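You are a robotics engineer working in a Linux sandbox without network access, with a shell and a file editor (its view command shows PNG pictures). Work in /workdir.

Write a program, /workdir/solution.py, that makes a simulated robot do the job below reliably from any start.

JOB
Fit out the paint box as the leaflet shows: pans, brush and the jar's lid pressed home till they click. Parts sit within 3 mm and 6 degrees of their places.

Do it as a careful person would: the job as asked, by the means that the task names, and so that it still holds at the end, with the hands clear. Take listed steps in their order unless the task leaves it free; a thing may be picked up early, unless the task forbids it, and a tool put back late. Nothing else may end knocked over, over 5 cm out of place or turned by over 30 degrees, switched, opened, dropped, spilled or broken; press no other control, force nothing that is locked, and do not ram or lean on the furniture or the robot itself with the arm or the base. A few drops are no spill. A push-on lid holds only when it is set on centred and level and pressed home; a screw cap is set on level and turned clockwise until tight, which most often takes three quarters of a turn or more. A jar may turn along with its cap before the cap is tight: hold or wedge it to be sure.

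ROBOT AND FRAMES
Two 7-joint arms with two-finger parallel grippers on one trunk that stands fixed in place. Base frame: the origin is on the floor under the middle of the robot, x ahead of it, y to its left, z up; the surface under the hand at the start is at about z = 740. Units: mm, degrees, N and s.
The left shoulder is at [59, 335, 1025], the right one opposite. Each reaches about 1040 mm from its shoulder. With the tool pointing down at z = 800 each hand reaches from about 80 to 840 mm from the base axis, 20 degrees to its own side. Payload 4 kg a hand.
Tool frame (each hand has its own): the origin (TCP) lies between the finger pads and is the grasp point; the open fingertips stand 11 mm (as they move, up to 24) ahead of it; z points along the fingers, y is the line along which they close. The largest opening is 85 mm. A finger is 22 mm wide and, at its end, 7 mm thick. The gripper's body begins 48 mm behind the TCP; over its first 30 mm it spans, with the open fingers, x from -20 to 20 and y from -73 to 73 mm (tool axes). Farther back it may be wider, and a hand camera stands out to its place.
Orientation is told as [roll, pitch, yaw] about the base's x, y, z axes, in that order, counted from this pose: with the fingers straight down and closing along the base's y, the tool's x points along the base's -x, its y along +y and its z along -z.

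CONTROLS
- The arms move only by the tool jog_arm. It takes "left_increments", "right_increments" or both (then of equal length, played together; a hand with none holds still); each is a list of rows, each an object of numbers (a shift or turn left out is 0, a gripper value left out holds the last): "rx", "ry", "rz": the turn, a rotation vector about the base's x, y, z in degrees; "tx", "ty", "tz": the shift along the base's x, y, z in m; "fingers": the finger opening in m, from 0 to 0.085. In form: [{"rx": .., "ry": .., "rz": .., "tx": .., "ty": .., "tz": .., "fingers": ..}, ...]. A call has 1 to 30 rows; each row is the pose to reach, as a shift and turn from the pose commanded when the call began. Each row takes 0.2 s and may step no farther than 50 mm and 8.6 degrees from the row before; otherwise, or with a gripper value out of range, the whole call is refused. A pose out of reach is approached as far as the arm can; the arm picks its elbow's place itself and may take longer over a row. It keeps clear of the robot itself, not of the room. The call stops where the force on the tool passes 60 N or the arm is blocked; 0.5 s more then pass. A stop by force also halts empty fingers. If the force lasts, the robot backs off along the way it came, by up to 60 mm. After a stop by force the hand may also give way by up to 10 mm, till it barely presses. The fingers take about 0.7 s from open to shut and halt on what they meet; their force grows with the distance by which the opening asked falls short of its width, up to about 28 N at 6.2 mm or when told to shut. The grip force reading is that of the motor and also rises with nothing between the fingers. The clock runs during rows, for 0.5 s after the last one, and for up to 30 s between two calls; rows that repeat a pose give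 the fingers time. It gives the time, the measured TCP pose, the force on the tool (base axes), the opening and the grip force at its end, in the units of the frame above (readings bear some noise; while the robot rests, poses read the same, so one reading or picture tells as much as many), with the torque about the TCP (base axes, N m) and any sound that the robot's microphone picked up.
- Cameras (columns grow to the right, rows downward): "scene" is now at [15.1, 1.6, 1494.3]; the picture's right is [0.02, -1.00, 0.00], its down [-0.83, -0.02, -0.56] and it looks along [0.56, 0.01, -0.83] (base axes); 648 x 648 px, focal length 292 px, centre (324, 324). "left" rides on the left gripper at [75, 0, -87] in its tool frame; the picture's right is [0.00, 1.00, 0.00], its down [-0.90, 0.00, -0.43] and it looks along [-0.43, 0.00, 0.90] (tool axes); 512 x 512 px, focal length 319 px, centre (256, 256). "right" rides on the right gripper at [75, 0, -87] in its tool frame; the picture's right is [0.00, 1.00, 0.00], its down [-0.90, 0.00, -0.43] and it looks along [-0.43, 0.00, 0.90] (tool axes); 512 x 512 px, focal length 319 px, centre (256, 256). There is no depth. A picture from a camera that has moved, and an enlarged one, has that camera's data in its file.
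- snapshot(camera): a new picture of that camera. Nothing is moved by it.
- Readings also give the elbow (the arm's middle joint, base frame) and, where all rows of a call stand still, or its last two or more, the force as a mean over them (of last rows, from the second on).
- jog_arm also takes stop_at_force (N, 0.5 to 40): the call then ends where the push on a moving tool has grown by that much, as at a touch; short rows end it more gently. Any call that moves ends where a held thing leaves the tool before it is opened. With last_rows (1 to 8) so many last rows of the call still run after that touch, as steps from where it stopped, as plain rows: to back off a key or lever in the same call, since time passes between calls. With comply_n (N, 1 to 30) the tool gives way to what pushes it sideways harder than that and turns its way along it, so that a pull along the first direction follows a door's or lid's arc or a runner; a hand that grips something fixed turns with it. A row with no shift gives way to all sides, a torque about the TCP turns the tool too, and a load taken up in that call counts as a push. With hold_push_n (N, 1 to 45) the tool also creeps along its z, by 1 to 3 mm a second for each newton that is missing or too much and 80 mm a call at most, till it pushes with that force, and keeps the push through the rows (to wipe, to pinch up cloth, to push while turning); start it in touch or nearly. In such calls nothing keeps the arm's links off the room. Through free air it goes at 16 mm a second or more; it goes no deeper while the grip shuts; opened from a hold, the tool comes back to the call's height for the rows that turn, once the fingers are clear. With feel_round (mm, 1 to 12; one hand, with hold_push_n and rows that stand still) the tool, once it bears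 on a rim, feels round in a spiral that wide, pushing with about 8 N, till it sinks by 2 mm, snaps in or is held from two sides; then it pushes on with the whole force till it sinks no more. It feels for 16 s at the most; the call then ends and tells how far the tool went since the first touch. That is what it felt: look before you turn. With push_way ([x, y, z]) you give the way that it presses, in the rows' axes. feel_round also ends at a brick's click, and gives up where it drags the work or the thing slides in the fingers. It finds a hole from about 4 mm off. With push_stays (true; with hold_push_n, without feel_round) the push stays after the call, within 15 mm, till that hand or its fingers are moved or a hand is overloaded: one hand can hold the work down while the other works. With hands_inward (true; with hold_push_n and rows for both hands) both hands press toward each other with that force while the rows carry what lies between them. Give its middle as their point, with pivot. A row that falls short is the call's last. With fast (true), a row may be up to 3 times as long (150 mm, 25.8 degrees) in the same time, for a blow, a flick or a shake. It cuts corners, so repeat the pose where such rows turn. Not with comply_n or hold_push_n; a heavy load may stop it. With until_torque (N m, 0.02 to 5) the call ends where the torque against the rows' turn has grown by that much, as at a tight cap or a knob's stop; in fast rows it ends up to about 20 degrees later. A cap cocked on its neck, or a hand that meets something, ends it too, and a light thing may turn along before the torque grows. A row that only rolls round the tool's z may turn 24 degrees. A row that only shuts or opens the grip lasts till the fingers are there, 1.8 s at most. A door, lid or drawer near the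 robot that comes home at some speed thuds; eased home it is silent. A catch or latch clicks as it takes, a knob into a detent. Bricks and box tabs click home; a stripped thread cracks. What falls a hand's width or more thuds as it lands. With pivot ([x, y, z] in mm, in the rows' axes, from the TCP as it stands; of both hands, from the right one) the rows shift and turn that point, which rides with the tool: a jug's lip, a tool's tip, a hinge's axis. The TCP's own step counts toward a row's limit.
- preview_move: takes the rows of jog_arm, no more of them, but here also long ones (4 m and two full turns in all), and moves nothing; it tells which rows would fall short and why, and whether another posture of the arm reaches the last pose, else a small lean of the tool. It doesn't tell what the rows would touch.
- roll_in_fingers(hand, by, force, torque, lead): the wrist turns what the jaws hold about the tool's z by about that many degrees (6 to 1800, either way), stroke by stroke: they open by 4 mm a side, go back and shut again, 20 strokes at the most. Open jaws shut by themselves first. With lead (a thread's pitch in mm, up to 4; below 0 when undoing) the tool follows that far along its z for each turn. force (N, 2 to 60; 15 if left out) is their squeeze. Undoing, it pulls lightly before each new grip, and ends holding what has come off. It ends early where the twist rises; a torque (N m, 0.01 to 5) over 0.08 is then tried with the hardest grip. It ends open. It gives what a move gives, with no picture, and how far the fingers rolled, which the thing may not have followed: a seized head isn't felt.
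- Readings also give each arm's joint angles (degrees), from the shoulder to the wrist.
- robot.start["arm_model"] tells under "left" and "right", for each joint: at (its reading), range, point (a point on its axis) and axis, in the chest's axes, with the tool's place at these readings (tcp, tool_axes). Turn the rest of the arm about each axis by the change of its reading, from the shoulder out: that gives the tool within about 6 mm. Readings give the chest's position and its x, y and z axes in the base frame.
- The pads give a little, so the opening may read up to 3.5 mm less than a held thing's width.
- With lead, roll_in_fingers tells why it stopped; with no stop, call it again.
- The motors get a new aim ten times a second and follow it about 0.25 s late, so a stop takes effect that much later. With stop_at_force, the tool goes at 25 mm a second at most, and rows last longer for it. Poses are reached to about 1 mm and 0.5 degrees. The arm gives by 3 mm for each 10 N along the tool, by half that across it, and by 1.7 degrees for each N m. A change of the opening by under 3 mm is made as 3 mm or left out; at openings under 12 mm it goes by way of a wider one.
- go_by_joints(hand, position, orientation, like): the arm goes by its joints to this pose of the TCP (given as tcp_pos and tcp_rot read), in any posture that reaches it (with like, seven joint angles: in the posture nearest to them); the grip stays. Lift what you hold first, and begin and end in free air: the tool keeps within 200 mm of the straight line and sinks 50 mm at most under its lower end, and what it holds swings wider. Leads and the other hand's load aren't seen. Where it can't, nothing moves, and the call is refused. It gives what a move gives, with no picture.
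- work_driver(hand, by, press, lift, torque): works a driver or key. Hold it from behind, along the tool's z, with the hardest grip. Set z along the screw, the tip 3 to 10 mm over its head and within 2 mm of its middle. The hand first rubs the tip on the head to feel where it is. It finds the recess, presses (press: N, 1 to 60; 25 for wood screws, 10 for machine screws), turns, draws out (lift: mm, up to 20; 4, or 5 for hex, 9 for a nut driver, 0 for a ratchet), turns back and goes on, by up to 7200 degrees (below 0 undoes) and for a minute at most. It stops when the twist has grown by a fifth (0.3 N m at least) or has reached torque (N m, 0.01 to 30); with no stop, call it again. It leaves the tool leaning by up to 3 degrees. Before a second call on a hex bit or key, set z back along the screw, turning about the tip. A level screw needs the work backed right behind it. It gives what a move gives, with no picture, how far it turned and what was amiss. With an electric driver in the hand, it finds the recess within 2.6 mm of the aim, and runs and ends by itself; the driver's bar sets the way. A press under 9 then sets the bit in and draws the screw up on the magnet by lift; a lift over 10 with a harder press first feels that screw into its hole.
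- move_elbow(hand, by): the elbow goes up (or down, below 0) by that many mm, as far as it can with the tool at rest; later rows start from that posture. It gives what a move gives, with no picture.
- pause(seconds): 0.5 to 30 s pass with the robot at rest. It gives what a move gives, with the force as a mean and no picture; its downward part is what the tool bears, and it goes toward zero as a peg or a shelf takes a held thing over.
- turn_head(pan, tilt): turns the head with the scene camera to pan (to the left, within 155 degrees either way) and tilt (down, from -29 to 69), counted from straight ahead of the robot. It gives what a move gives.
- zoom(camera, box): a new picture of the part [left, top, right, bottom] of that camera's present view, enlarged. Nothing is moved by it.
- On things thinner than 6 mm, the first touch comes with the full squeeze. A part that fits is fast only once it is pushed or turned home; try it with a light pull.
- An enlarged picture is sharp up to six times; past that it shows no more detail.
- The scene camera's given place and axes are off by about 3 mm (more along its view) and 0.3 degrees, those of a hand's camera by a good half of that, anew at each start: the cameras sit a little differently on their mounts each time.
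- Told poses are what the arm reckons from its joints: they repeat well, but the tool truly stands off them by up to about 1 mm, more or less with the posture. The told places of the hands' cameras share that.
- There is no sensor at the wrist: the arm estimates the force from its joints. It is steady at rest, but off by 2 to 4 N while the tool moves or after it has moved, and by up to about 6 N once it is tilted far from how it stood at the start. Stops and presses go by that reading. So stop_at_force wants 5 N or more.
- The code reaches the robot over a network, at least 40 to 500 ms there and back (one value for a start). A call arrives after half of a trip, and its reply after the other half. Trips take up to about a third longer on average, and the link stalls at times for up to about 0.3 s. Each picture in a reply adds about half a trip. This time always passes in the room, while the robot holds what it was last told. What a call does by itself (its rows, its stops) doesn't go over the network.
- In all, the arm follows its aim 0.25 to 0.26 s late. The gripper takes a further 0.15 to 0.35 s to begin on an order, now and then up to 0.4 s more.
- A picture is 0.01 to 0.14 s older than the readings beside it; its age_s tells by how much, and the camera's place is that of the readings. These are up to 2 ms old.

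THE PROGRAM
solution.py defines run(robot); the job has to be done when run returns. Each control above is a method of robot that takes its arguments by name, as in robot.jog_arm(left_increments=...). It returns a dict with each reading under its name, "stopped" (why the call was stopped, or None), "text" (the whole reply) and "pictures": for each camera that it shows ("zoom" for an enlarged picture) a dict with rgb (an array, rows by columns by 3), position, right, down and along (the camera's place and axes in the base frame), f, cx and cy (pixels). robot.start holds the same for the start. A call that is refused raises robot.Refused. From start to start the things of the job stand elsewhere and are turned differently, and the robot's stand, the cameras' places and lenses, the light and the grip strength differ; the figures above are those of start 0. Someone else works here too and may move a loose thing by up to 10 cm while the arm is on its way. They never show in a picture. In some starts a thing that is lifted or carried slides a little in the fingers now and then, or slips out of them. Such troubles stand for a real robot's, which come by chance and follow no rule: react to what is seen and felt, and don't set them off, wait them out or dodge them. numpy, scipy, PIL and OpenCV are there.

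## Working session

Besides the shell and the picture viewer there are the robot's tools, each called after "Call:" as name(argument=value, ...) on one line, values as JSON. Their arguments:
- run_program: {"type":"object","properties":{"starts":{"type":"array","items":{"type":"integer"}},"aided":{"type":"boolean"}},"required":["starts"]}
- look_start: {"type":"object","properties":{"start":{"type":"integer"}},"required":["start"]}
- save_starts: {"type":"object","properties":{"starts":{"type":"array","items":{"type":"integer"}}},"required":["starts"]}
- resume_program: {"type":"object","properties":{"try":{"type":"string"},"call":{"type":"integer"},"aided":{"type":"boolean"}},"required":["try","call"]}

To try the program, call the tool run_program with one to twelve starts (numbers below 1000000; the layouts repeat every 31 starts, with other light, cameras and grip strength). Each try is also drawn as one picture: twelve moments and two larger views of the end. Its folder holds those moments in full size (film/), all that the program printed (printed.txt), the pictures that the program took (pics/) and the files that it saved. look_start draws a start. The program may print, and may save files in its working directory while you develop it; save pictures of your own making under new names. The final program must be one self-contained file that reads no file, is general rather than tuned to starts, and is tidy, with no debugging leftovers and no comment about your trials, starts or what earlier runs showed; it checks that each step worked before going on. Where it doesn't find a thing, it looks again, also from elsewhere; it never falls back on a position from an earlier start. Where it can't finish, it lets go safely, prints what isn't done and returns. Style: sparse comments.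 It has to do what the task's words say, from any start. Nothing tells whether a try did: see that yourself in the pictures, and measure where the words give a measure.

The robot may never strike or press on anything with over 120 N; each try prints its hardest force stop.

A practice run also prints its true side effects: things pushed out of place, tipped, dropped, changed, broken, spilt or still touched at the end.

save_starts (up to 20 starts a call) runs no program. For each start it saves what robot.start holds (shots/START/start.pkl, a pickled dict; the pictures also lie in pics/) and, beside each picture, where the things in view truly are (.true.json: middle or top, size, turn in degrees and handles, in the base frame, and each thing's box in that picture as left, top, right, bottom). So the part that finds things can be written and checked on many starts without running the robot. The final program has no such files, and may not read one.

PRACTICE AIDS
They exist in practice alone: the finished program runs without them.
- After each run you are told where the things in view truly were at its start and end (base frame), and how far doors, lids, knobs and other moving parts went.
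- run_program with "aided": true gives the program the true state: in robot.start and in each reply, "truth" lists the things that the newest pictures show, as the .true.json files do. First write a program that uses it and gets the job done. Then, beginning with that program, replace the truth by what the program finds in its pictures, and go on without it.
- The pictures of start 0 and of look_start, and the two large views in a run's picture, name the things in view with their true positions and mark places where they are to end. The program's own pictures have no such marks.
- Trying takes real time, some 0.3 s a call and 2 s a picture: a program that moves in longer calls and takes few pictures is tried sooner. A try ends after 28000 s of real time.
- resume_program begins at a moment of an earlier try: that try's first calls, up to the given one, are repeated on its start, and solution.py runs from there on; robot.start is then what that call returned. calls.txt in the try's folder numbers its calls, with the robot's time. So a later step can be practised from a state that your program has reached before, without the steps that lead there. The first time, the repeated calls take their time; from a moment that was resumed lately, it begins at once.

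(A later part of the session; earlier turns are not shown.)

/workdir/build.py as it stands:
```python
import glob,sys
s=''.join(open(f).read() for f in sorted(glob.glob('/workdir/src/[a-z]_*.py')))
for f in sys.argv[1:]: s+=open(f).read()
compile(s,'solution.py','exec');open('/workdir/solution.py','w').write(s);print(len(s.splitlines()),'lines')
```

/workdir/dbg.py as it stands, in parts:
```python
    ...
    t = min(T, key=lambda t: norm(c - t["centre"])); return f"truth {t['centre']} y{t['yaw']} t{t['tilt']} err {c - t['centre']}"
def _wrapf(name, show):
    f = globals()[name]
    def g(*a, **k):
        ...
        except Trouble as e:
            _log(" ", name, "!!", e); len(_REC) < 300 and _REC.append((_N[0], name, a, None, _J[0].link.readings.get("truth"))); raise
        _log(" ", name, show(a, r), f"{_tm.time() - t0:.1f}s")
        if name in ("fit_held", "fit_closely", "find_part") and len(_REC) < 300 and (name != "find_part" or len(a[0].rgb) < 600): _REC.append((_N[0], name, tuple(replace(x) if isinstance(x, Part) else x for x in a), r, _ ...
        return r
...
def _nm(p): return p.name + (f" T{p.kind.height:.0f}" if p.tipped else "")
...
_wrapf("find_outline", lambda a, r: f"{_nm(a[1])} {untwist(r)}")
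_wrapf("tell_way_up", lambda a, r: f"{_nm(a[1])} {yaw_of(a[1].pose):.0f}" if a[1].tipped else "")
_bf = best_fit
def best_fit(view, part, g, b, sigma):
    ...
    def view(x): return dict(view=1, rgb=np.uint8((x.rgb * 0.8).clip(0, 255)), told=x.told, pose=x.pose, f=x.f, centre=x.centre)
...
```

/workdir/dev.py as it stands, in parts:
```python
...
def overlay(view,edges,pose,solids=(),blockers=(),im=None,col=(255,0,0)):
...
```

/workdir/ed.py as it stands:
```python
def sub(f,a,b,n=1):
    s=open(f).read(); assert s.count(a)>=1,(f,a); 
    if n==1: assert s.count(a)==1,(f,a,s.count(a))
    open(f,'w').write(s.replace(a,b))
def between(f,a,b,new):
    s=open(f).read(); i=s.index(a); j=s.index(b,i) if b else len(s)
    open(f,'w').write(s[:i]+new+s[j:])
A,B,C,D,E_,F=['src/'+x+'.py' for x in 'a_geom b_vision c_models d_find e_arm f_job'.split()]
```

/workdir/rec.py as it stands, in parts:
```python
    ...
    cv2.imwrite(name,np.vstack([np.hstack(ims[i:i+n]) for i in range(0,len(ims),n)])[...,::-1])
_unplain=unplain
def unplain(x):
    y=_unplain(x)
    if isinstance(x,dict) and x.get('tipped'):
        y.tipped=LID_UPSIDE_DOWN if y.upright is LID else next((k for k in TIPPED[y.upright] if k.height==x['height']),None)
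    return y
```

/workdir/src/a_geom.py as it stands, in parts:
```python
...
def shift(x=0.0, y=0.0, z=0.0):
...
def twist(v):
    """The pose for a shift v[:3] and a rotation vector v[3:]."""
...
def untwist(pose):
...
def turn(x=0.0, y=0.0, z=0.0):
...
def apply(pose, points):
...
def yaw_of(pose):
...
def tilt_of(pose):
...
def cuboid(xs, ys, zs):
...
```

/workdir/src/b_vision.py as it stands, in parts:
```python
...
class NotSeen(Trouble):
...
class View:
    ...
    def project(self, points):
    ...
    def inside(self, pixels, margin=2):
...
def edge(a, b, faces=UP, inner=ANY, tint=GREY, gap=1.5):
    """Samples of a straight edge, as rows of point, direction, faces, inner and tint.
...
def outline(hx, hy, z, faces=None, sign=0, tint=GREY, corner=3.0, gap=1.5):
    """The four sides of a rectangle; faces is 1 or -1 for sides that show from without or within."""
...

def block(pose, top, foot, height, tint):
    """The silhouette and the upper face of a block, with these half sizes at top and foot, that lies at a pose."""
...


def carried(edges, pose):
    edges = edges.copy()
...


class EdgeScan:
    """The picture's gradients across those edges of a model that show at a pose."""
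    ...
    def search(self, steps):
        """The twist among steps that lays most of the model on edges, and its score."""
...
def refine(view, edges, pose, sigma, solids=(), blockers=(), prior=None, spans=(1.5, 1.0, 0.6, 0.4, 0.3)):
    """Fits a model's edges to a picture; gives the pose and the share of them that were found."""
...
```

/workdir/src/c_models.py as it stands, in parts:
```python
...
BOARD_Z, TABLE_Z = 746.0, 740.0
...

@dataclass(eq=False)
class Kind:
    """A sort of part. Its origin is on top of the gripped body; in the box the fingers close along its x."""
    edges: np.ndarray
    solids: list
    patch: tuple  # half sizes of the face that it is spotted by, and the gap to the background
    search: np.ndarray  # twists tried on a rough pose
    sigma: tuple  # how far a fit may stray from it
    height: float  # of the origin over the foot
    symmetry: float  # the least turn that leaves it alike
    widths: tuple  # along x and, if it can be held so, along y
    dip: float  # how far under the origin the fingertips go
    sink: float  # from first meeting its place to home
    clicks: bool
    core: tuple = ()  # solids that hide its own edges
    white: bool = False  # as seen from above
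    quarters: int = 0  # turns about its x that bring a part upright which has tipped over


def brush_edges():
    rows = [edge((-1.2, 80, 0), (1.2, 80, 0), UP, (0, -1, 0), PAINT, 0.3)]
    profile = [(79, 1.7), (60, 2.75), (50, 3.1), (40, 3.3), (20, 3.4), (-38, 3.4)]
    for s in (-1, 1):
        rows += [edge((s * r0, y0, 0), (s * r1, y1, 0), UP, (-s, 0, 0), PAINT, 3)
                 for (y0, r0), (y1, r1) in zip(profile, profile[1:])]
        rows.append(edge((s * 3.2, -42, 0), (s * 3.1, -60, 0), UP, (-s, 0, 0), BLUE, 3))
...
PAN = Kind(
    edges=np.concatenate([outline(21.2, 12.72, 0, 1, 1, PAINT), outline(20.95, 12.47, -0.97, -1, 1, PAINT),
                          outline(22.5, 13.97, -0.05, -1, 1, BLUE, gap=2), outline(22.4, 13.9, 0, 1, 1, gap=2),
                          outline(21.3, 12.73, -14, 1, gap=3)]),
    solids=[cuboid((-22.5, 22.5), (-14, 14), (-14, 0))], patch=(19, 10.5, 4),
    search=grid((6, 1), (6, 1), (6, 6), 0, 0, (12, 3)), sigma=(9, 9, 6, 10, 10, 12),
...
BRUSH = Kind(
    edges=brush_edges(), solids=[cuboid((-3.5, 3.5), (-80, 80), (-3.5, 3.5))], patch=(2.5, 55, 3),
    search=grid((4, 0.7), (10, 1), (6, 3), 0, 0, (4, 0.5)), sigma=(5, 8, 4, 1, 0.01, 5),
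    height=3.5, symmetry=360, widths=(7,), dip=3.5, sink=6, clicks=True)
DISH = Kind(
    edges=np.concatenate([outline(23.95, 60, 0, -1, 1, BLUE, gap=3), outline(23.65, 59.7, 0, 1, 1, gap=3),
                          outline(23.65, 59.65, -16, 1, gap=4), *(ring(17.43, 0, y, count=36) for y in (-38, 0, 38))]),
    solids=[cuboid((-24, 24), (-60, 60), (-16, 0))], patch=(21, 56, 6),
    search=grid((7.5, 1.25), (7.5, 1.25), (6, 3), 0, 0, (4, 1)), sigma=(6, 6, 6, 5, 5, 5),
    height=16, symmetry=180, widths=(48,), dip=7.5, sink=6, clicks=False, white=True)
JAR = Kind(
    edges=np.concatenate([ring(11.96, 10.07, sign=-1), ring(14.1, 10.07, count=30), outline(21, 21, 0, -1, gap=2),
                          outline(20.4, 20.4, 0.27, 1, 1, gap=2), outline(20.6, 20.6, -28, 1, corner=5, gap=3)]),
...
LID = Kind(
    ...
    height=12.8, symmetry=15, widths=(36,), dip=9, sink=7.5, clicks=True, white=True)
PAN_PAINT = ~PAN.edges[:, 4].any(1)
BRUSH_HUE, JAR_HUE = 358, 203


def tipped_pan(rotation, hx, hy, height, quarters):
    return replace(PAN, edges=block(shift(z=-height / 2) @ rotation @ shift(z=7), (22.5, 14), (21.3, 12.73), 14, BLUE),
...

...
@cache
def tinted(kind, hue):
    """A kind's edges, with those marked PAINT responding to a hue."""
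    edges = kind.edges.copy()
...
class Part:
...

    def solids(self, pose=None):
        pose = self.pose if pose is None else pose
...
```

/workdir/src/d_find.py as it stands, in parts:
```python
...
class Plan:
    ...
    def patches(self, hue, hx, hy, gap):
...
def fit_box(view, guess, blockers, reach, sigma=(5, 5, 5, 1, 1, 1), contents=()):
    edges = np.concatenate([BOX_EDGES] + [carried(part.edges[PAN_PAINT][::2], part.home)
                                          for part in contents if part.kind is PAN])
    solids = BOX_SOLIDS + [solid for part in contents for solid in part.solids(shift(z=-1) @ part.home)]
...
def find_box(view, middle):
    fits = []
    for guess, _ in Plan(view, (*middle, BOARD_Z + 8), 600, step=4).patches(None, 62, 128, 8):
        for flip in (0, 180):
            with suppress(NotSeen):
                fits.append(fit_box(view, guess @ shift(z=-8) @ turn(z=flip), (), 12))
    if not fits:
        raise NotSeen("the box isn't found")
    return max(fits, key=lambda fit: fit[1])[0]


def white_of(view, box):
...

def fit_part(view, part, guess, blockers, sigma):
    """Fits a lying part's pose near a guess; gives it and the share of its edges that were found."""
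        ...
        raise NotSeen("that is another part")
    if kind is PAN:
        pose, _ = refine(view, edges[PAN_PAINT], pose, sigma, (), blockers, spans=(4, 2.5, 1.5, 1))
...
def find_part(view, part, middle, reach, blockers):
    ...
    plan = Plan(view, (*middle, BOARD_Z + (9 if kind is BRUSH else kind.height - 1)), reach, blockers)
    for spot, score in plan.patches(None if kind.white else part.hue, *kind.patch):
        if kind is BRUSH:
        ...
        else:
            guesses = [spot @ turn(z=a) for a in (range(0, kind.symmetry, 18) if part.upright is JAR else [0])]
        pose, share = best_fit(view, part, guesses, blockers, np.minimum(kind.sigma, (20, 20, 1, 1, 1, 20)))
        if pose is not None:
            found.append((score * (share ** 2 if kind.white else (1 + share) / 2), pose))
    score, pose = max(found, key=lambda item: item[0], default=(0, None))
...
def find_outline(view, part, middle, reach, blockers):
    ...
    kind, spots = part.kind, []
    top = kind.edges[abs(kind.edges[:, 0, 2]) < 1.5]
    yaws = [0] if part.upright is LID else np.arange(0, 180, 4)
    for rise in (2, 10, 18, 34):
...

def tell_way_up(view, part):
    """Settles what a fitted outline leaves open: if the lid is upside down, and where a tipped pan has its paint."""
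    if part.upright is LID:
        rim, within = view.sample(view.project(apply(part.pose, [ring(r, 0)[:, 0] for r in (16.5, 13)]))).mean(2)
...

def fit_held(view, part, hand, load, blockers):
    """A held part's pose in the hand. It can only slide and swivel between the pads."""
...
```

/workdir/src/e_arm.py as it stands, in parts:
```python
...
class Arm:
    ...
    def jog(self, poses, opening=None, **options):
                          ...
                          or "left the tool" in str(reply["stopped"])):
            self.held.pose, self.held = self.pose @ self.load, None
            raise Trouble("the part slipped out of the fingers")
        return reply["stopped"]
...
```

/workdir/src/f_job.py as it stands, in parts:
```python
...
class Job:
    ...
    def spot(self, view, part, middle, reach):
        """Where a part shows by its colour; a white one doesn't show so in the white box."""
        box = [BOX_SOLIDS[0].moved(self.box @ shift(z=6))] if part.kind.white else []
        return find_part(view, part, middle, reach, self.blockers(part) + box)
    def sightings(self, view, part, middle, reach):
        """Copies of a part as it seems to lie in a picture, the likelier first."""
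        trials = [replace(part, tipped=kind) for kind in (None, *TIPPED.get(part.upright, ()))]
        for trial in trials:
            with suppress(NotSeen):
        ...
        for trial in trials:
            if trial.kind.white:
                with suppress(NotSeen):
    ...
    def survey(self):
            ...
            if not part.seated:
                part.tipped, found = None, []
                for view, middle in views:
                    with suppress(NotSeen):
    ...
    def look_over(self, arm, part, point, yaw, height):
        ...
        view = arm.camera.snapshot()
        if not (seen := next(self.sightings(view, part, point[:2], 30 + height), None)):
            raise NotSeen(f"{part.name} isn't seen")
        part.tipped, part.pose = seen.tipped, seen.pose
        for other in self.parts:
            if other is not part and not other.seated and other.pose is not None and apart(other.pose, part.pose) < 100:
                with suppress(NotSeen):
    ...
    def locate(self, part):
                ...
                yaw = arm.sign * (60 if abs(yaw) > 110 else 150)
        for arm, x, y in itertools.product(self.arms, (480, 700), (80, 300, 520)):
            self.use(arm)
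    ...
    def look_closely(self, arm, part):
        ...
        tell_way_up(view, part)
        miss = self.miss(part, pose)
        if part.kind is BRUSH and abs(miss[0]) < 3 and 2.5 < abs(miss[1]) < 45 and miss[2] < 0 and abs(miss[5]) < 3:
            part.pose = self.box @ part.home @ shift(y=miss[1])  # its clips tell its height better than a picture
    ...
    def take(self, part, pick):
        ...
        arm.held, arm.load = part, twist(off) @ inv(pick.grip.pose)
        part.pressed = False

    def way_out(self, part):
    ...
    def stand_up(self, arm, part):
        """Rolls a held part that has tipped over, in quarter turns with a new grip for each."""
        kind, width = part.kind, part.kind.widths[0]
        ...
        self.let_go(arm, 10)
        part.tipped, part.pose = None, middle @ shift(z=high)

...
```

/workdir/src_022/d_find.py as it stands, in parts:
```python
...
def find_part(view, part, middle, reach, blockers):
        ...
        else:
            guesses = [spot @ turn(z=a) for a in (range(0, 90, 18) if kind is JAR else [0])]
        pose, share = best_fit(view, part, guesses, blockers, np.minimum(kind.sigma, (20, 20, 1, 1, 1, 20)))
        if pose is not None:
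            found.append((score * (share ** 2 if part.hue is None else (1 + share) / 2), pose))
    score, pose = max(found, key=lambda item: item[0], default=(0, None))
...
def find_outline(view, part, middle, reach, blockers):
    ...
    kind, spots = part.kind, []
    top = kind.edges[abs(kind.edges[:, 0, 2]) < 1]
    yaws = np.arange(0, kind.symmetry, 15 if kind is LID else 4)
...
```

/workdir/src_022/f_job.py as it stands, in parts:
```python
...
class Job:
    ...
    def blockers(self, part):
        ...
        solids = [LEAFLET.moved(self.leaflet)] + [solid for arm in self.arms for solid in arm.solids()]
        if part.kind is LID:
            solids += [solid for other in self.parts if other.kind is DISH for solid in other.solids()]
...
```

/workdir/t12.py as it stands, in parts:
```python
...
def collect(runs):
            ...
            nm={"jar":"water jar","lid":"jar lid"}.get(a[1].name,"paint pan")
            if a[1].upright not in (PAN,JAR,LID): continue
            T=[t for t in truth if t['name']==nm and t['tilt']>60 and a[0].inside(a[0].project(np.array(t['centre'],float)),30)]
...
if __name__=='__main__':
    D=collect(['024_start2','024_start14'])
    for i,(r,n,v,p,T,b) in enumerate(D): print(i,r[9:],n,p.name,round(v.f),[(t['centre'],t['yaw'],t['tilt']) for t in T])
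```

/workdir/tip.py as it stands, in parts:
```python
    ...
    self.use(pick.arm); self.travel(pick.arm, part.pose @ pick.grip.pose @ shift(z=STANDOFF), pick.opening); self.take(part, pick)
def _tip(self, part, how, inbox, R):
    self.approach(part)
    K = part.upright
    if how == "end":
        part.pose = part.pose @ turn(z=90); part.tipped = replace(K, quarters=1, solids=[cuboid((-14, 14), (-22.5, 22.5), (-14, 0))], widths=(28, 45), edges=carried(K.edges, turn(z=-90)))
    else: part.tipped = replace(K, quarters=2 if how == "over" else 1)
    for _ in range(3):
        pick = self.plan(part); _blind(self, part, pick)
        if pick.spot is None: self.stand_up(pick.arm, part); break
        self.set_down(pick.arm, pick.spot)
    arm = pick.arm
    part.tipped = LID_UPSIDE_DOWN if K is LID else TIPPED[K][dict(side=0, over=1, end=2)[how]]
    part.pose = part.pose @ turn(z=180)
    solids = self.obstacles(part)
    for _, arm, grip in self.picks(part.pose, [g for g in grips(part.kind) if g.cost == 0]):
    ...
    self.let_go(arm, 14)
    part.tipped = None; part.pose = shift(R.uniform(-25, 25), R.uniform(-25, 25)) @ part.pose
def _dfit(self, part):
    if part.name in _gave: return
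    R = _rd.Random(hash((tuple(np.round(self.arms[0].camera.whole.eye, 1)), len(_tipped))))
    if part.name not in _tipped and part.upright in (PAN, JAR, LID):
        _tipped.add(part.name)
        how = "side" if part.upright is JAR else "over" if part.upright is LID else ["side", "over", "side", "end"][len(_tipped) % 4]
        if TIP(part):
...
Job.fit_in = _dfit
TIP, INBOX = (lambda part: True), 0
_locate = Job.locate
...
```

```bash
cd /workdir && cp -r src src_024 && python3 - <<'E'
from ed import *
between(B,"def block(pose","def carried",'''def rounded(hx, hy, z, radius):
    """Points round the corners of a level rectangle."""
    angles = np.radians(np.arange(7.5, 360, 15))
    out = np.column_stack([np.cos(angles), np.sin(angles), 0 * angles])
    return np.sign(out) * (hx - radius, hy - radius, 0) + radius * out + (0, 0, z)


def silhouette(view, pose, body):
    """The edges that bound a convex body, given by its points, in a picture."""
    hull = body[cv2.convexHull(np.float32(view.project(apply(pose, body))), returnPoints=False).ravel()]
    return np.concatenate([edge(a, b, apply(inv(pose), view.eye)) for a, b in zip(hull, np.roll(hull, 1, 0))
                           if norm(b - a) > 5])


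''')
sub(C,'''    white: bool = False  # as seen from above
    quarters: int = 0  # turns about its x that bring a part upright which has tipped over
''','''    quarters: int = 0  # turns about its x that bring a tipped part upright
    body: np.ndarray = None  # points on a tipped part
''')
sub(C,", white=True)\nJAR",")\nJAR")
sub(C,", white=True)\nPAN_PAINT",")\nPAN_PAINT")
between(C,"def tipped_pan","@cache\ndef tinted",'''def tipped_pan(quarters, half_width, height):
    body = np.concatenate([rounded(22.5, 14.05, 7, 1.7), rounded(21.66, 13.1, -5.9, 1.7), rounded(21, 12.45, -6.85, 1.1)])
    return replace(PAN, edges=outline(22, half_width - 0.5, 0), patch=(19, half_width - 2, 12), height=height,
                   solids=[cuboid((-22.5, 22.5), (-half_width, half_width), (-height, 0))],
                   symmetry=360 // quarters, widths=(45, 2 * half_width), dip=min(height / 2, 12),
                   quarters=quarters, body=apply(shift(z=-height / 2) @ turn(x=-90 * quarters), body))


PAN_ON_SIDE, PAN_UPSIDE_DOWN = tipped_pan(1, 7, 28), tipped_pan(2, 14, 14)  # on its side, the paint faces +y
PAN_LIES = PAN, PAN_ON_SIDE, PAN_UPSIDE_DOWN


''')
between(C,"@dataclass(eq=False)\nclass Part","    def solids(self, pose",'''@dataclass(eq=False)
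class Part:
    name: str
    kind: Kind
    home: np.ndarray  # in the box's frame
    hue: float = None
    pose: np.ndarray = None
    astray: bool = False  # it fell or got lost, and may have tipped over
    pressed: bool = False  # with the fingertips, since it was last held
    clicked: bool = False
    seated: bool = False

    @property
    def tipped(self):
        return self.kind.quarters > 0

    @property
    def white(self):
        return self.hue is None or self.tipped

    @property
    def edges(self):
        return tinted(self.kind, self.hue)

''')
between(D,"def fit_part","    if kind is PAN:",'''def fit_tipped(view, kind, guess, blockers, sigma):
    scan = EdgeScan(view, silhouette(view, guess, kind.body), guess, (), blockers, 16)
    pose = guess @ twist(scan.search(kind.search)[0])
    if kind is PAN_ON_SIDE:
        pose = pose @ turn(z=180 * (apply(inv(pose), view.eye)[1] < 0))
        pose = pose @ turn(z=0 if coloured(view, pose, 6, -kind.height / 2) else 180)
    for spans in ((2.5, 1.5, 1), (0.8, 0.5, 0.3)):
        pose, share = refine(view, silhouette(view, pose, kind.body), pose, sigma, (), blockers, spans=spans)
    body = apply(pose, kind.body)
    if (coloured(view, pose, 0, 0) or not view.inside(view.project(body)).all()
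            or not TABLE_Z - 4 < body[:, 2].min() < BOARD_Z + 24 or tilt_of(pose) > 45):
        raise NotSeen("that is no tipped pan")
    return pose, share ** 2  # a bare silhouette is easily mistaken


def fit_part(view, part, guess, blockers, sigma):
    """Fits a lying part's pose near a guess; gives it and the share of its edges that were found."""
    kind, edges = part.kind, part.edges
    if part.tipped:
        return fit_tipped(view, kind, guess, blockers, sigma)
    pose = guess @ twist(EdgeScan(view, edges, guess, kind.core, blockers, 16).search(kind.search)[0])
''')
sub(D,"plan.patches(None if kind.white else part.hue,","plan.patches(None if part.white else part.hue,")
sub(D,"range(0, kind.symmetry, 18) if part.upright is JAR","range(0, 90, 18) if kind is JAR")
sub(D,"share ** 2 if kind.white else","share ** 2 if part.white else")
sub(D,"abs(kind.edges[:, 0, 2]) < 1.5]","abs(kind.edges[:, 0, 2]) < 1]")
sub(D,"[0] if part.upright is LID else","[0] if kind is LID else")
between(D,"def tell_way_up","def fit_held","")
sub(E_,"            self.held.pose, self.held = self.pose @ self.load, None\n","            self.held.pose, self.held.astray, self.held = self.pose @ self.load, True, None\n")
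sub(F,"if part.upright is LID:","if part.kind is LID:")
sub(F,"if part.kind.white else []","if part.white else []")
between(F,"        trials = [replace(part","        for trial in trials:",'''        kinds = PAN_LIES if part.astray and part.kind in PAN_LIES else [part.kind]
        trials = [replace(part, kind=kind) for kind in kinds]
''')
sub(F,"if trial.kind.white:","if trial.white:")
sub(F,"                part.tipped, found = None, []\n","                part.kind, found = PAN if part.tipped else part.kind, []\n")
sub(F,"part.tipped, part.pose = seen.tipped, seen.pose","part.kind, part.pose = seen.kind, seen.pose")
sub(F,"        for arm, x, y in itertools.product(self.arms, (480, 700)","        part.astray = True\n        for arm, x, y in itertools.product(self.arms, (480, 700)")
between(F,"        fits = []\n        for trial in itertools.chain","        miss = self.miss(part, pose)\n        if part.kind is BRUSH",'''        fits = []
        for trial in itertools.chain([part], self.sightings(view, part, part.pose[:2, 3], 100)):
            fits.append((*fit_closely(view, trial, trial.pose, blockers), trial.kind))
            if fits[-1][1] > 0.7:
                break
        pose, share, kind = max(fits, key=lambda fit: fit[1])
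        if share < 0.6:
            raise NotSeen(f"{part.name} isn't where it was")
        part.kind, part.pose = kind, min(alike(kind, pose), key=lambda same: norm(same - part.pose))
''')
sub(F,'''        with suppress(NotSeen):
            self.look_at_load(arm)
        hand = spot''','''        if not arm.held.tipped:
            with suppress(NotSeen):
                self.look_at_load(arm)
        hand = spot''')
sub(F,"part.tipped, part.pose = None, middle @ shift(z=high)","part.kind, part.pose = PAN, middle @ shift(z=high)")
sub(F,'"""Rolls a held part that has tipped over, in','"""Rolls a held pan that has tipped over upright, in')
# dev helpers
between('rec.py',"_unplain=unplain",None,'''_unplain=unplain
def unplain(x):
    y=_unplain(x)
    if isinstance(x,dict) and x.get('tipped') and y.kind is PAN: y.kind=PAN_ON_SIDE if x['height']==28 else PAN_UPSIDE_DOWN
    return y
''')
sub('t12.py',"if a[1].upright not in (PAN,JAR,LID)","if a[1].kind not in PAN_LIES")
E
grep -n "upright\|\.white\|TIPPED" src/*.py
export OMP_NUM_THREADS=1; cat > t14.py <<'E'
from t12 import *
import time
def sight(view,part,middle,reach,blockers):
    out=[]
    for k in PAN_LIES:
        t=replace(part,kind=k);t0=time.time()
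        try: p,s=find_part(view,t,middle,reach,blockers);out.append((k,'spot',p,s,time.time()-t0))
        except NotSeen: pass
    return out
D=collect(['024_start2','024_start14']);done=set()
for i,(r,n,v,p,T,b) in enumerate(D):
    if (r,n) in done: continue
    done.add((r,n));t=T[0];c=np.array(t['centre'])
    print(i,round(v.f),c,t['yaw'],end=' | ')
    for k,how,pose,s,dt in sight(v,p,c[:2]+(15,-20),160 if v.f<400 else 100,b):
        q=fit_closely(v,replace(p,kind=k),pose,b)
        print(f"T{k.quarters} s{s:.2f}",apply(pose,(0,0,-k.height/2))-c,f"q{q[1]:.2f}",None if q[0] is None else (apply(q[0],(0,0,-k.height/2))-c).round(1),end=' | ')
    print()
E
python3 t14.py
```

```text
src/c_models.py:76:    quarters: int = 0  # turns about its x that bring a tipped part upright
src/d_find.py:165:    for spot, score in plan.patches(None if part.white else part.hue, *kind.patch):
src/d_find.py:172:            found.append((score * (share ** 2 if part.white else (1 + share) / 2), pose))
src/e_arm.py:90:        self.link, self.name, self.mount, self.white = link, name, np.eye(4), 1.0
src/e_arm.py:94:        self.whole = View(self.link.call("snapshot", camera=self.name)["pictures"][self.name], self.mount, self.white)
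src/e_arm.py:103:        return View(reply["pictures"]["zoom"], self.mount, self.white)
src/f_job.py:111:                self.scene.white = white_of(view, self.box)
src/f_job.py:141:                arm.camera.white, self.berth = white, self.box
src/f_job.py:147:        box = [BOX_SOLIDS[0].moved(self.box @ shift(z=6))] if part.white else []
src/f_job.py:158:            if trial.white:
src/f_job.py:294:        """The pick with which a tipped part can be rolled upright on open ground."""
src/f_job.py:443:        """Rolls a held pan that has tipped over upright, in quarter turns with a new grip for each."""
0 319 [500. -98. 753.] -4.0 | T2 s0.45 [-1.37 -1.25 -0.9 ] q0.97 [-1.6 -1.3 -1.5] | 
1 1209 [500. -98. 753.] -4.0 | T2 s0.36 [-0.65 -0.8   0.27] q1.00 [-0.7 -0.8  0.3] | 
2 319 [514.   0. 753.] -45.0 | T2 s0.37 [ 0.35 -0.48 -0.35] q0.96 [ 0.3 -0.4 -0.1] | 
3 1088 [514.   0. 753.] -45.0 | T2 s0.42 [-0.06 -0.03 -0.38] q1.00 [-0.1 -0.  -0.4] | 
4 319 [512. 201. 760.] -47.0 | T1 s0.35 [ 0.26 -0.83  3.53] q0.96 [-0.7  0.  -0.2] | 
6 1046 [512. 201. 760.] -47.0 | T1 s0.22 [-0.06  0.03 -0.38] q0.97 [-0.1  0.  -0.4] | 
7 1395 [512. 201. 760.] -47.0 | 
8 1046 [512. 201. 760.] -47.0 | T1 s0.52 [ 0.02 -0.12 -0.1 ] q1.00 [ 0.  -0.1 -0.1] | 
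9 1053 [512. 201. 760.] -47.0 | T1 s0.24 [-0.23  0.01 -0.25] q0.99 [-0.2  0.  -0.2] | 
10 319 [512. 201. 760.] -47.0 | T1 s0.33 [-0.   -1.29  4.2 ] q0.92 [-0.6  0.6 -1.9] | 
12 1046 [512. 201. 760.] -47.0 | T1 s0.23 [-0.16 -0.12 -0.47] q0.99 [-0.2 -0.1 -0.5] | 
13 1060 [512. 201. 760.] -47.0 | T1 s0.44 [-0.4   0.14 -0.14] q1.00 [-0.4  0.1 -0.1] | 
14 1053 [512. 201. 760.] -47.0 | T1 s0.24 [-0.21 -0.14 -0.34] q0.99 [-0.2 -0.1 -0.3] | 
15 1395 [512. 201. 760.] -47.0 | 
16 319 [512. 201. 760.] -47.0 | T1 s0.49 [-0.11  0.53 -1.05] q0.98 [-0.1  0.7 -1.5] | 
18 1053 [512. 201. 760.] -47.0 | T1 s0.22 [-0.09  0.13 -0.28] q1.00 [-0.1  0.1 -0.3] | 
19 1383 [512. 201. 760.] -47.0 | T1 s0.39 [-0.48 -0.15 -0.09] q0.95 [-0.5 -0.2 -0. ] | 
20 1053 [512. 201. 760.] -47.0 | T1 s0.23 [-0.06  0.06 -0.17] q0.99 [-0.1  0.1 -0.2] | 
21 319 [514.   0. 760.] -137.0 | T1 s0.46 [ 0.28  0.07 -0.51] q0.97 [ 0.3  0.1 -0.3] | 
22 1046 [514.   0. 760.] -137.0 | T1 s0.50 [ 0.18 -0.04  0.09] q1.00 [ 0.2 -0.   0.1] | 
23 1026 [514.   0. 760.] -137.0 | T0 s0.17 [-2.41 -2.01 -7.74] q0.59 [2.5 1.8 2.3] | 
24 319 [593. 251. 768.] 116.0 | 
25 1371 [593. 251. 768.] 116.0 | 
26 1074 [593. 251. 768.] 116.0 | 
27 1305 [593. 251. 768.] 116.0 | 
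28 319 [593. 251. 768.] 116.0 | 
29 1327 [593. 251. 768.] 116.0 | 
30 319 [580. 173. 753.] 68.0 | T1 s0.25 [-0.18 -4.05 11.43] q0.83 [ 0.9 -2.4  1.7] | T2 s0.27 [ 2.59  2.58 -6.49] q0.95 [ 1.9  1.  -3.2] | 
32 1060 [580. 173. 753.] 68.0 | T2 s0.52 [ 0.73 -0.08 -0.08] q1.00 [ 0.7 -0.1 -0.1] | 
33 1053 [580. 173. 753.] 68.0 | T2 s0.47 [ 0.86 -0.63 -0.04] q0.92 [ 0.9 -0.8  0.1] | 
34 1088 [580. 173. 753.] 68.0 | T2 s0.42 [ 0.54 -0.45 -0.3 ] q0.97 [ 0.5 -0.5 -0.3] | 
35 319 [480. 201. 760.] 132.0 | T1 s0.47 [-0.29  0.27 -0.98] q0.87 [-0.4  0.2 -1. ] | 
38 1053 [480. 201. 760.] 132.0 | T1 s0.44 [0.32 0.08 0.3 ] q0.99 [0.3 0.1 0.3] | 
39 319 [480. 201. 760.] 132.0 | 
42 1074 [480. 201. 760.] 132.0 | T1 s0.62 [ 0.16 -0.08 -0.01] q1.00 [ 0.2 -0.1 -0. ] | 
43 1046 [480. 201. 760.] 132.0 | T1 s0.37 [-0.33  0.55 -1.16] q0.87 [ 0.   0.1 -0.5] | 
44 1060 [480. 201. 760.] 132.0 | T1 s0.46 [ 0.06 -0.2   0.17] q1.00 [ 0.1 -0.2  0.2] | 
45 319 [515.   1. 760.] -135.0 | T1 s0.44 [-0.12 -0.28 -0.65] q0.97 [-0.1 -0.4 -0.4] | 
46 1053 [515.   1. 760.] -135.0 | T1 s0.48 [ 0.27 -0.92 -0.07] q1.00 [ 0.3 -0.9 -0.1] | 
47 1133 [515.   1. 760.] -135.0 | T1 s0.50 [-0.03 -0.4  -0.35] q1.00 [-0.  -0.3 -0.5] | 
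48 1125 [515.   1. 760.] -135.0 | 
49 319 [515.   1. 760.] -135.0 | T1 s0.32 [-0.18  0.02  4.6 ] q0.85 [-1.6 -0.3 -1.8] | 
50 1060 [515.   1. 760.] -135.0 | T1 s0.47 [ 0.25 -0.8  -0.15] q1.00 [ 0.3 -0.8 -0.1] | 
51 1133 [515.   1. 760.] -135.0 | T1 s0.48 [ 0.02 -0.31 -0.4 ] q1.00 [ 0.  -0.3 -0.4] | 
52 1046 [515.   1. 760.] -135.0 | T1 s0.31 [-3.84 -0.88 -7.47] q0.92 [-1.2 -1.  -0.8] | 
53 1060 [515.   1. 760.] -135.0 | T0 s0.18 [-5.94  0.76 -7.91] q0.50 [ 8.8  3.5 17.9] | T1 s0.32 [-3.33 -1.18 -4.62] q0.88 [-1.5 -1.  -0.9] | 
54 319 [515.   1. 760.] -135.0 | T1 s0.34 [-0.33 -0.25 -0.91] q0.88 [-0.6 -0.2 -1.6] | 
55 1053 [515.   1. 760.] -135.0 | T1 s0.47 [ 0.14 -0.92  0.12] q1.00 [ 0.1 -0.9  0.1] | 
56 1133 [515.   1. 760.] -135.0 | T1 s0.50 [-0.28 -0.5  -0.69] q1.00 [-0.3 -0.5 -0.7] | 
57 1125 [515.   1. 760.] -135.0 | 
58 1060 [515.   1. 760.] -135.0 | T1 s0.39 [-1.27 -0.21 -0.74] q0.95 [-1.3 -0.2 -0.7] | 
59 319 [515.   1. 760.] -135.0 | T1 s0.23 [-1.27 -3.35 -7.07] q0.90 [-0.5 -1.2 -1.7] | T2 s0.21 [167.17 -88.17  -1.5 ] q0.83 [164.5 -85.8   2.4] | 
60 1053 [515.   1. 760.] -135.0 | T1 s0.52 [-0.1  -1.   -0.06] q1.00 [-0.1 -1.  -0.1] | 
61 1141 [515.   1. 760.] -135.0 | T1 s0.54 [-0.04 -0.52 -0.27] q1.00 [-0.  -0.5 -0.3] | 
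62 1053 [515.   1. 760.] -135.0 | T1 s0.46 [ 0.17 -1.05  0.14] q0.99 [ 0.2 -1.1  0.2] | 
63 1033 [515.   1. 760.] -135.0 | T1 s0.29 [ 0.02 -1.42 -1.43] q0.82 [ 0.  -1.4  0.1] | 
64 319 [ 548. -147.  768.] -69.0 | T0 s0.22 [  0.58   6.16 -15.98] q0.52 [-2.4  5.1  0.4] | 
65 1088 [ 548. -147.  768.] -69.0 | 
66 1074 [ 548. -147.  768.] -69.0 | 
67 1407 [ 548. -147.  768.] -69.0 | 
68 1066 [ 548. -147.  768.] -69.0 | 
```

```bash
cd /workdir && export OMP_NUM_THREADS=1; cat > t15.py <<'E'
from t12 import *
D=collect(['024_start2','024_start14']);ims=[]
for i in (23,39,59,30):
    r,n,v,p,T,b=D[i];c=np.array(T[0]['centre']);im=None
    for k in PAN_LIES[1:]:
        t=replace(p,kind=k)
        plan=Plan(v,(*c[:2]+(15,-20),BOARD_Z+k.height-1),160,b)
        for spot,s in plan.patches(None,*k.patch):
            pose,q=best_fit(v,t,[spot],b,np.minimum(k.sigma,(20,20,1,1,1,20)))
            print(i,k.quarters,untwist(spot)[[0,1,5]],round(float(s),2),round(float(q),2))
            if pose is not None: im=overlay(v,silhouette(v,pose,k.body),pose,im=im,col=(255,0,0) if k.quarters==1 else (0,160,0))
    ims.append(im if im is not None else overlay(v,PAN.edges,shift()))
cv2.imwrite('v/a.png',cv2.resize(np.vstack([np.hstack(ims[:2]),np.hstack(ims[2:])]),None,fx=1.5,fy=1.5)[...,::-1])
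E
python3 t15.py
```

```text
23 1 [513.     0.   131.54] 0.47 0.59
23 2 [503.    -6.   131.54] 0.21 0.13
39 1 [479.   199.    27.69] 0.46 0.43
39 1 [593.    59.    55.38] 0.39 0.17
39 1 [653.   233.    41.54] 0.18 0.0
39 2 [595.    65.    55.38] 0.44 0.25
39 2 [633.  53.  90.] 0.25 0.19
39 2 [469.   209.    48.46] 0.24 0.55
59 1 [514.     1.   131.54] 0.46 0.71
59 1 [ 578.   -123.    103.85] 0.39 0.42
59 1 [666.   -77.     6.92] 0.3 0.63
59 2 [680. -93.   0.] 0.29 0.85
59 2 [624. -67.  90.] 0.26 0.2
59 2 [ 588.   -143.     76.15] 0.23 0.63
30 1 [577.   169.   138.46] 0.53 0.68
30 1 [669.  59.  90.] 0.22 0.0
30 1 [583.    75.   103.85] 0.13 0.36
30 2 [579.   173.   152.31] 0.49 0.74
30 2 [681.    63.   103.85] 0.28 0.29
30 2 [625.    23.   145.38] 0.22 0.05
```

View /workdir/v/a.png

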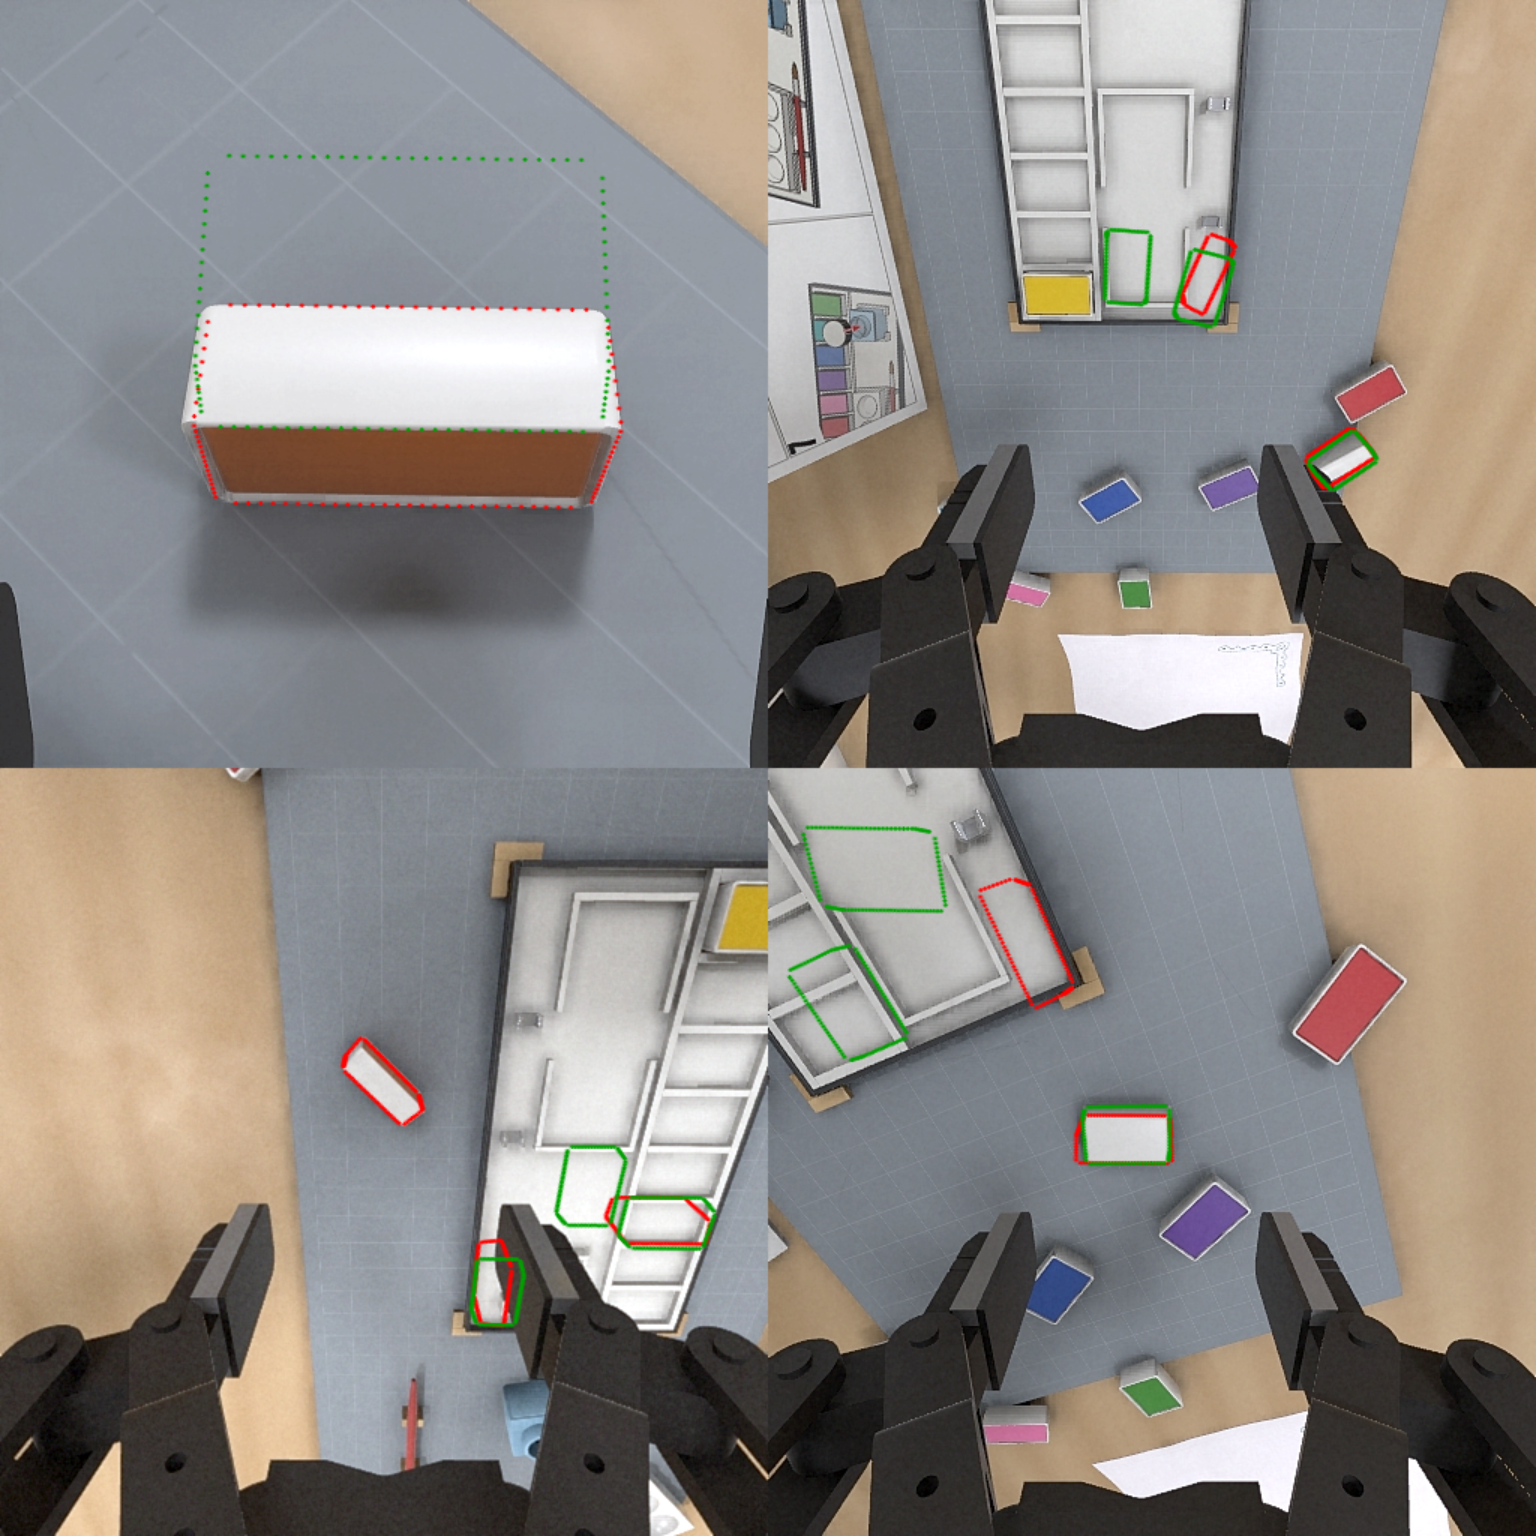

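```bash
cd /workdir && python3 - <<'E'
from ed import *
sub(D,"share ** 2 if part.white else (1 + share) / 2","share ** 2 if part.hue is None else (1 + share) / 2")
sub(F,'''        if part.kind is LID:
            solids += [solid for other in self.parts if other.kind is DISH for solid in other.solids()]
''','''        if part.kind is LID or part.tipped:
            solids += [solid for other in self.parts if other.hue is None and other.name != part.name
                       for solid in other.solids()]
''')
between(F,"        if not (seen := next(self.sightings(view, part, point","        for other in self.parts:\n            if other is not part and not other.seated",'''        for seen in self.sightings(view, part, point[:2], 30 + height):
            if seen.tipped:
                seen.pose, share = fit_closely(arm.zoom(around(seen.pose, seen.kind, 14)), seen, seen.pose, arm.solids())
            if not seen.tipped or share > 0.7:
                break
        else:
            raise NotSeen(f"{part.name} isn't seen")
        part.kind, part.pose = seen.kind, seen.pose
''')
# harness
s=open('tip.py').read()
i,j=s.index("def _tip("),s.index("    solids = self.obstacles(part)")
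s=s[:i]+'''def _tip(self, part, how, inbox, R):
    self.approach(part)
    part.kind = replace(PAN, quarters=2 if how == "over" else 1)
    for _ in range(3):
        pick = self.plan(part); _blind(self, part, pick)
        if pick.spot is None: self.stand_up(pick.arm, part); break
        self.set_down(pick.arm, pick.spot)
    arm = pick.arm
    part.kind = PAN_UPSIDE_DOWN if how == "over" else PAN_ON_SIDE
    part.pose = part.pose @ turn(z=180)
    self.look_closely(arm, part)
'''+s[j:]
s=s.replace("    part.tipped = None; part.pose = shift(R","    part.kind = PAN; part.astray = True; part.pose = shift(R")
s=s.replace("part.upright in (PAN, JAR, LID)","part.kind is PAN").replace('''"side" if part.upright is JAR else "over" if part.upright is LID else ["side", "over", "side", "end"][len(_tipped) % 4]''','["over", "side", "side"][len(_tipped) % 3]')
s=s.replace("                part.tipped = None\n","                part.kind = PAN; part.astray = True\n").replace("(lambda part: True), 0","(lambda part: True), 0.3")
s=s.replace("    if part.name in _gave: return\n","    if part.name in _gave or part.kind not in PAN_LIES: return\n")
s+='''Job.undone = lambda self: []
'''
open('tip.py','w').write(s)
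s=open('dbg.py').read()
s=s.replace('''_wrapf("tell_way_up", lambda a, r: f"{_nm(a[1])} {yaw_of(a[1].pose):.0f}" if a[1].tipped else "")\n''','')
s=s.replace("len(_REC) < 300 and _REC.append((_N[0], name, a, None,","_new() and len(_REC) < 300 and _REC.append((_N[0], name, tuple(replace(x) if isinstance(x, Part) else x for x in a), None,")
s=s.replace('and (name != "find_part" or len(a[0].rgb) < 600):','and (name != "find_part" or len(a[0].rgb) < 600) and _new():')
s=s.replace("def _wrapf(","def _new(): return not _REC or _REC[-1][0] != _N[0]\ndef _wrapf(",1)
open('dbg.py','w').write(s)
E
sed -n '/def blockers/,/return solids/p' src/f_job.py; cat tip.py; python3 build.py dbg.py tip.py
```

```text
    def blockers(self, part):
        """What may hide a part, or pass for it."""
        solids = [LEAFLET.moved(self.leaflet)] + [solid for arm in self.arms for solid in arm.solids()]
        if part.kind is LID or part.tipped:
            solids += [solid for other in self.parts if other.hue is None and other.name != part.name
                       for solid in other.solids()]
        return solids


# ---- practice only: tip parts over before they are fitted
import random as _rd
_fit_in = Job.fit_in; _tipped = set(); _gave = set()
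def _blind(self, part, pick):
    self.use(pick.arm); self.travel(pick.arm, part.pose @ pick.grip.pose @ shift(z=STANDOFF), pick.opening); self.take(part, pick)
def _tip(self, part, how, inbox, R):
    self.approach(part)
    part.kind = replace(PAN, quarters=2 if how == "over" else 1)
    for _ in range(3):
        pick = self.plan(part); _blind(self, part, pick)
        if pick.spot is None: self.stand_up(pick.arm, part); break
        self.set_down(pick.arm, pick.spot)
    arm = pick.arm
    part.kind = PAN_UPSIDE_DOWN if how == "over" else PAN_ON_SIDE
    part.pose = part.pose @ turn(z=180)
    self.look_closely(arm, part)
    solids = self.obstacles(part)
    for _, arm, grip in self.picks(part.pose, [g for g in grips(part.kind) if g.cost == 0]):
        if op := self.opening_for(part.pose @ grip.pose, grip, solids): break
    _blind(self, part, Pick(arm, grip, op))
    for _ in range(200):
        x, y = (R.uniform(-70, 70), R.uniform(-135, 135)) if inbox else (R.uniform(-170, 130), R.uniform(-330, 330))
        goal = self.box @ shift(x, y, part.kind.height) @ turn(z=R.uniform(0, 360))
        skin = np.concatenate([s.skin(5) for s in part.solids(goal)])
        if not inbox and clearance(skin, self.fixtures() + self.others(part)) < 3: continue
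        z = next(z for z in range(2, 80) if clearance(skin + (0, 0, z), solids) > 2)
        hand = shift(z=z) @ goal @ inv(arm.load)
        if arm.strain(hand @ shift(z=20)) < 4 and clearance(apply(hand, hand_points(grip.width + 14)), solids) > 2: break
    self.travel(arm, shift(z=20) @ hand); arm.move(hand)
    _log("DROP", part.name, how, "box" if inbox else "board", untwist(shift(z=z) @ goal))
    self.let_go(arm, 14)
    part.kind = PAN; part.astray = True; part.pose = shift(R.uniform(-25, 25), R.uniform(-25, 25)) @ part.pose
def _dfit(self, part):
    if part.name in _gave or part.kind not in PAN_LIES: return
    R = _rd.Random(hash((tuple(np.round(self.arms[0].camera.whole.eye, 1)), len(_tipped))))
    if part.name not in _tipped and part.kind is PAN:
        _tipped.add(part.name)
        how = ["over", "side", "side"][len(_tipped) % 3]
        if TIP(part):
            try: _tip(self, part, how, R.random() < INBOX, R)
            except Trouble as e:
                print("TIP FAILED", part.name, e); _log("TIP FAILED", e)
                with suppress(Trouble): self.recover()
                part.kind = PAN; part.astray = True
    try: _fit_in(self, part)
    except Trouble as e: print("GAVE UP", e); _log("GAVE UP", part.name); _gave.add(part.name); part.pose = None
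Job.fit_in = _dfit
TIP, INBOX = (lambda part: True), 0.3
_locate = Job.locate
def _dlocate(self, part):
    try: return _locate(self, part)
    except NotSeen: print("GAVE UP (lost)", part.name); _log("GAVE UP lost", part.name); _gave.add(part.name); part.seated = "lost"; part.pose = None; raise
Job.locate = _dlocate
Job.inspect = lambda self: None
Job.undone = lambda self: []
1628 lines
```

```bash
cd /workdir && python3 - <<'E'
from ed import *
sub(F,"        part.pressed = False\n","        part.pressed, part.astray = False, part.tipped\n")
E
python3 build.py dbg.py tip.py
```

```text
1628 lines
```

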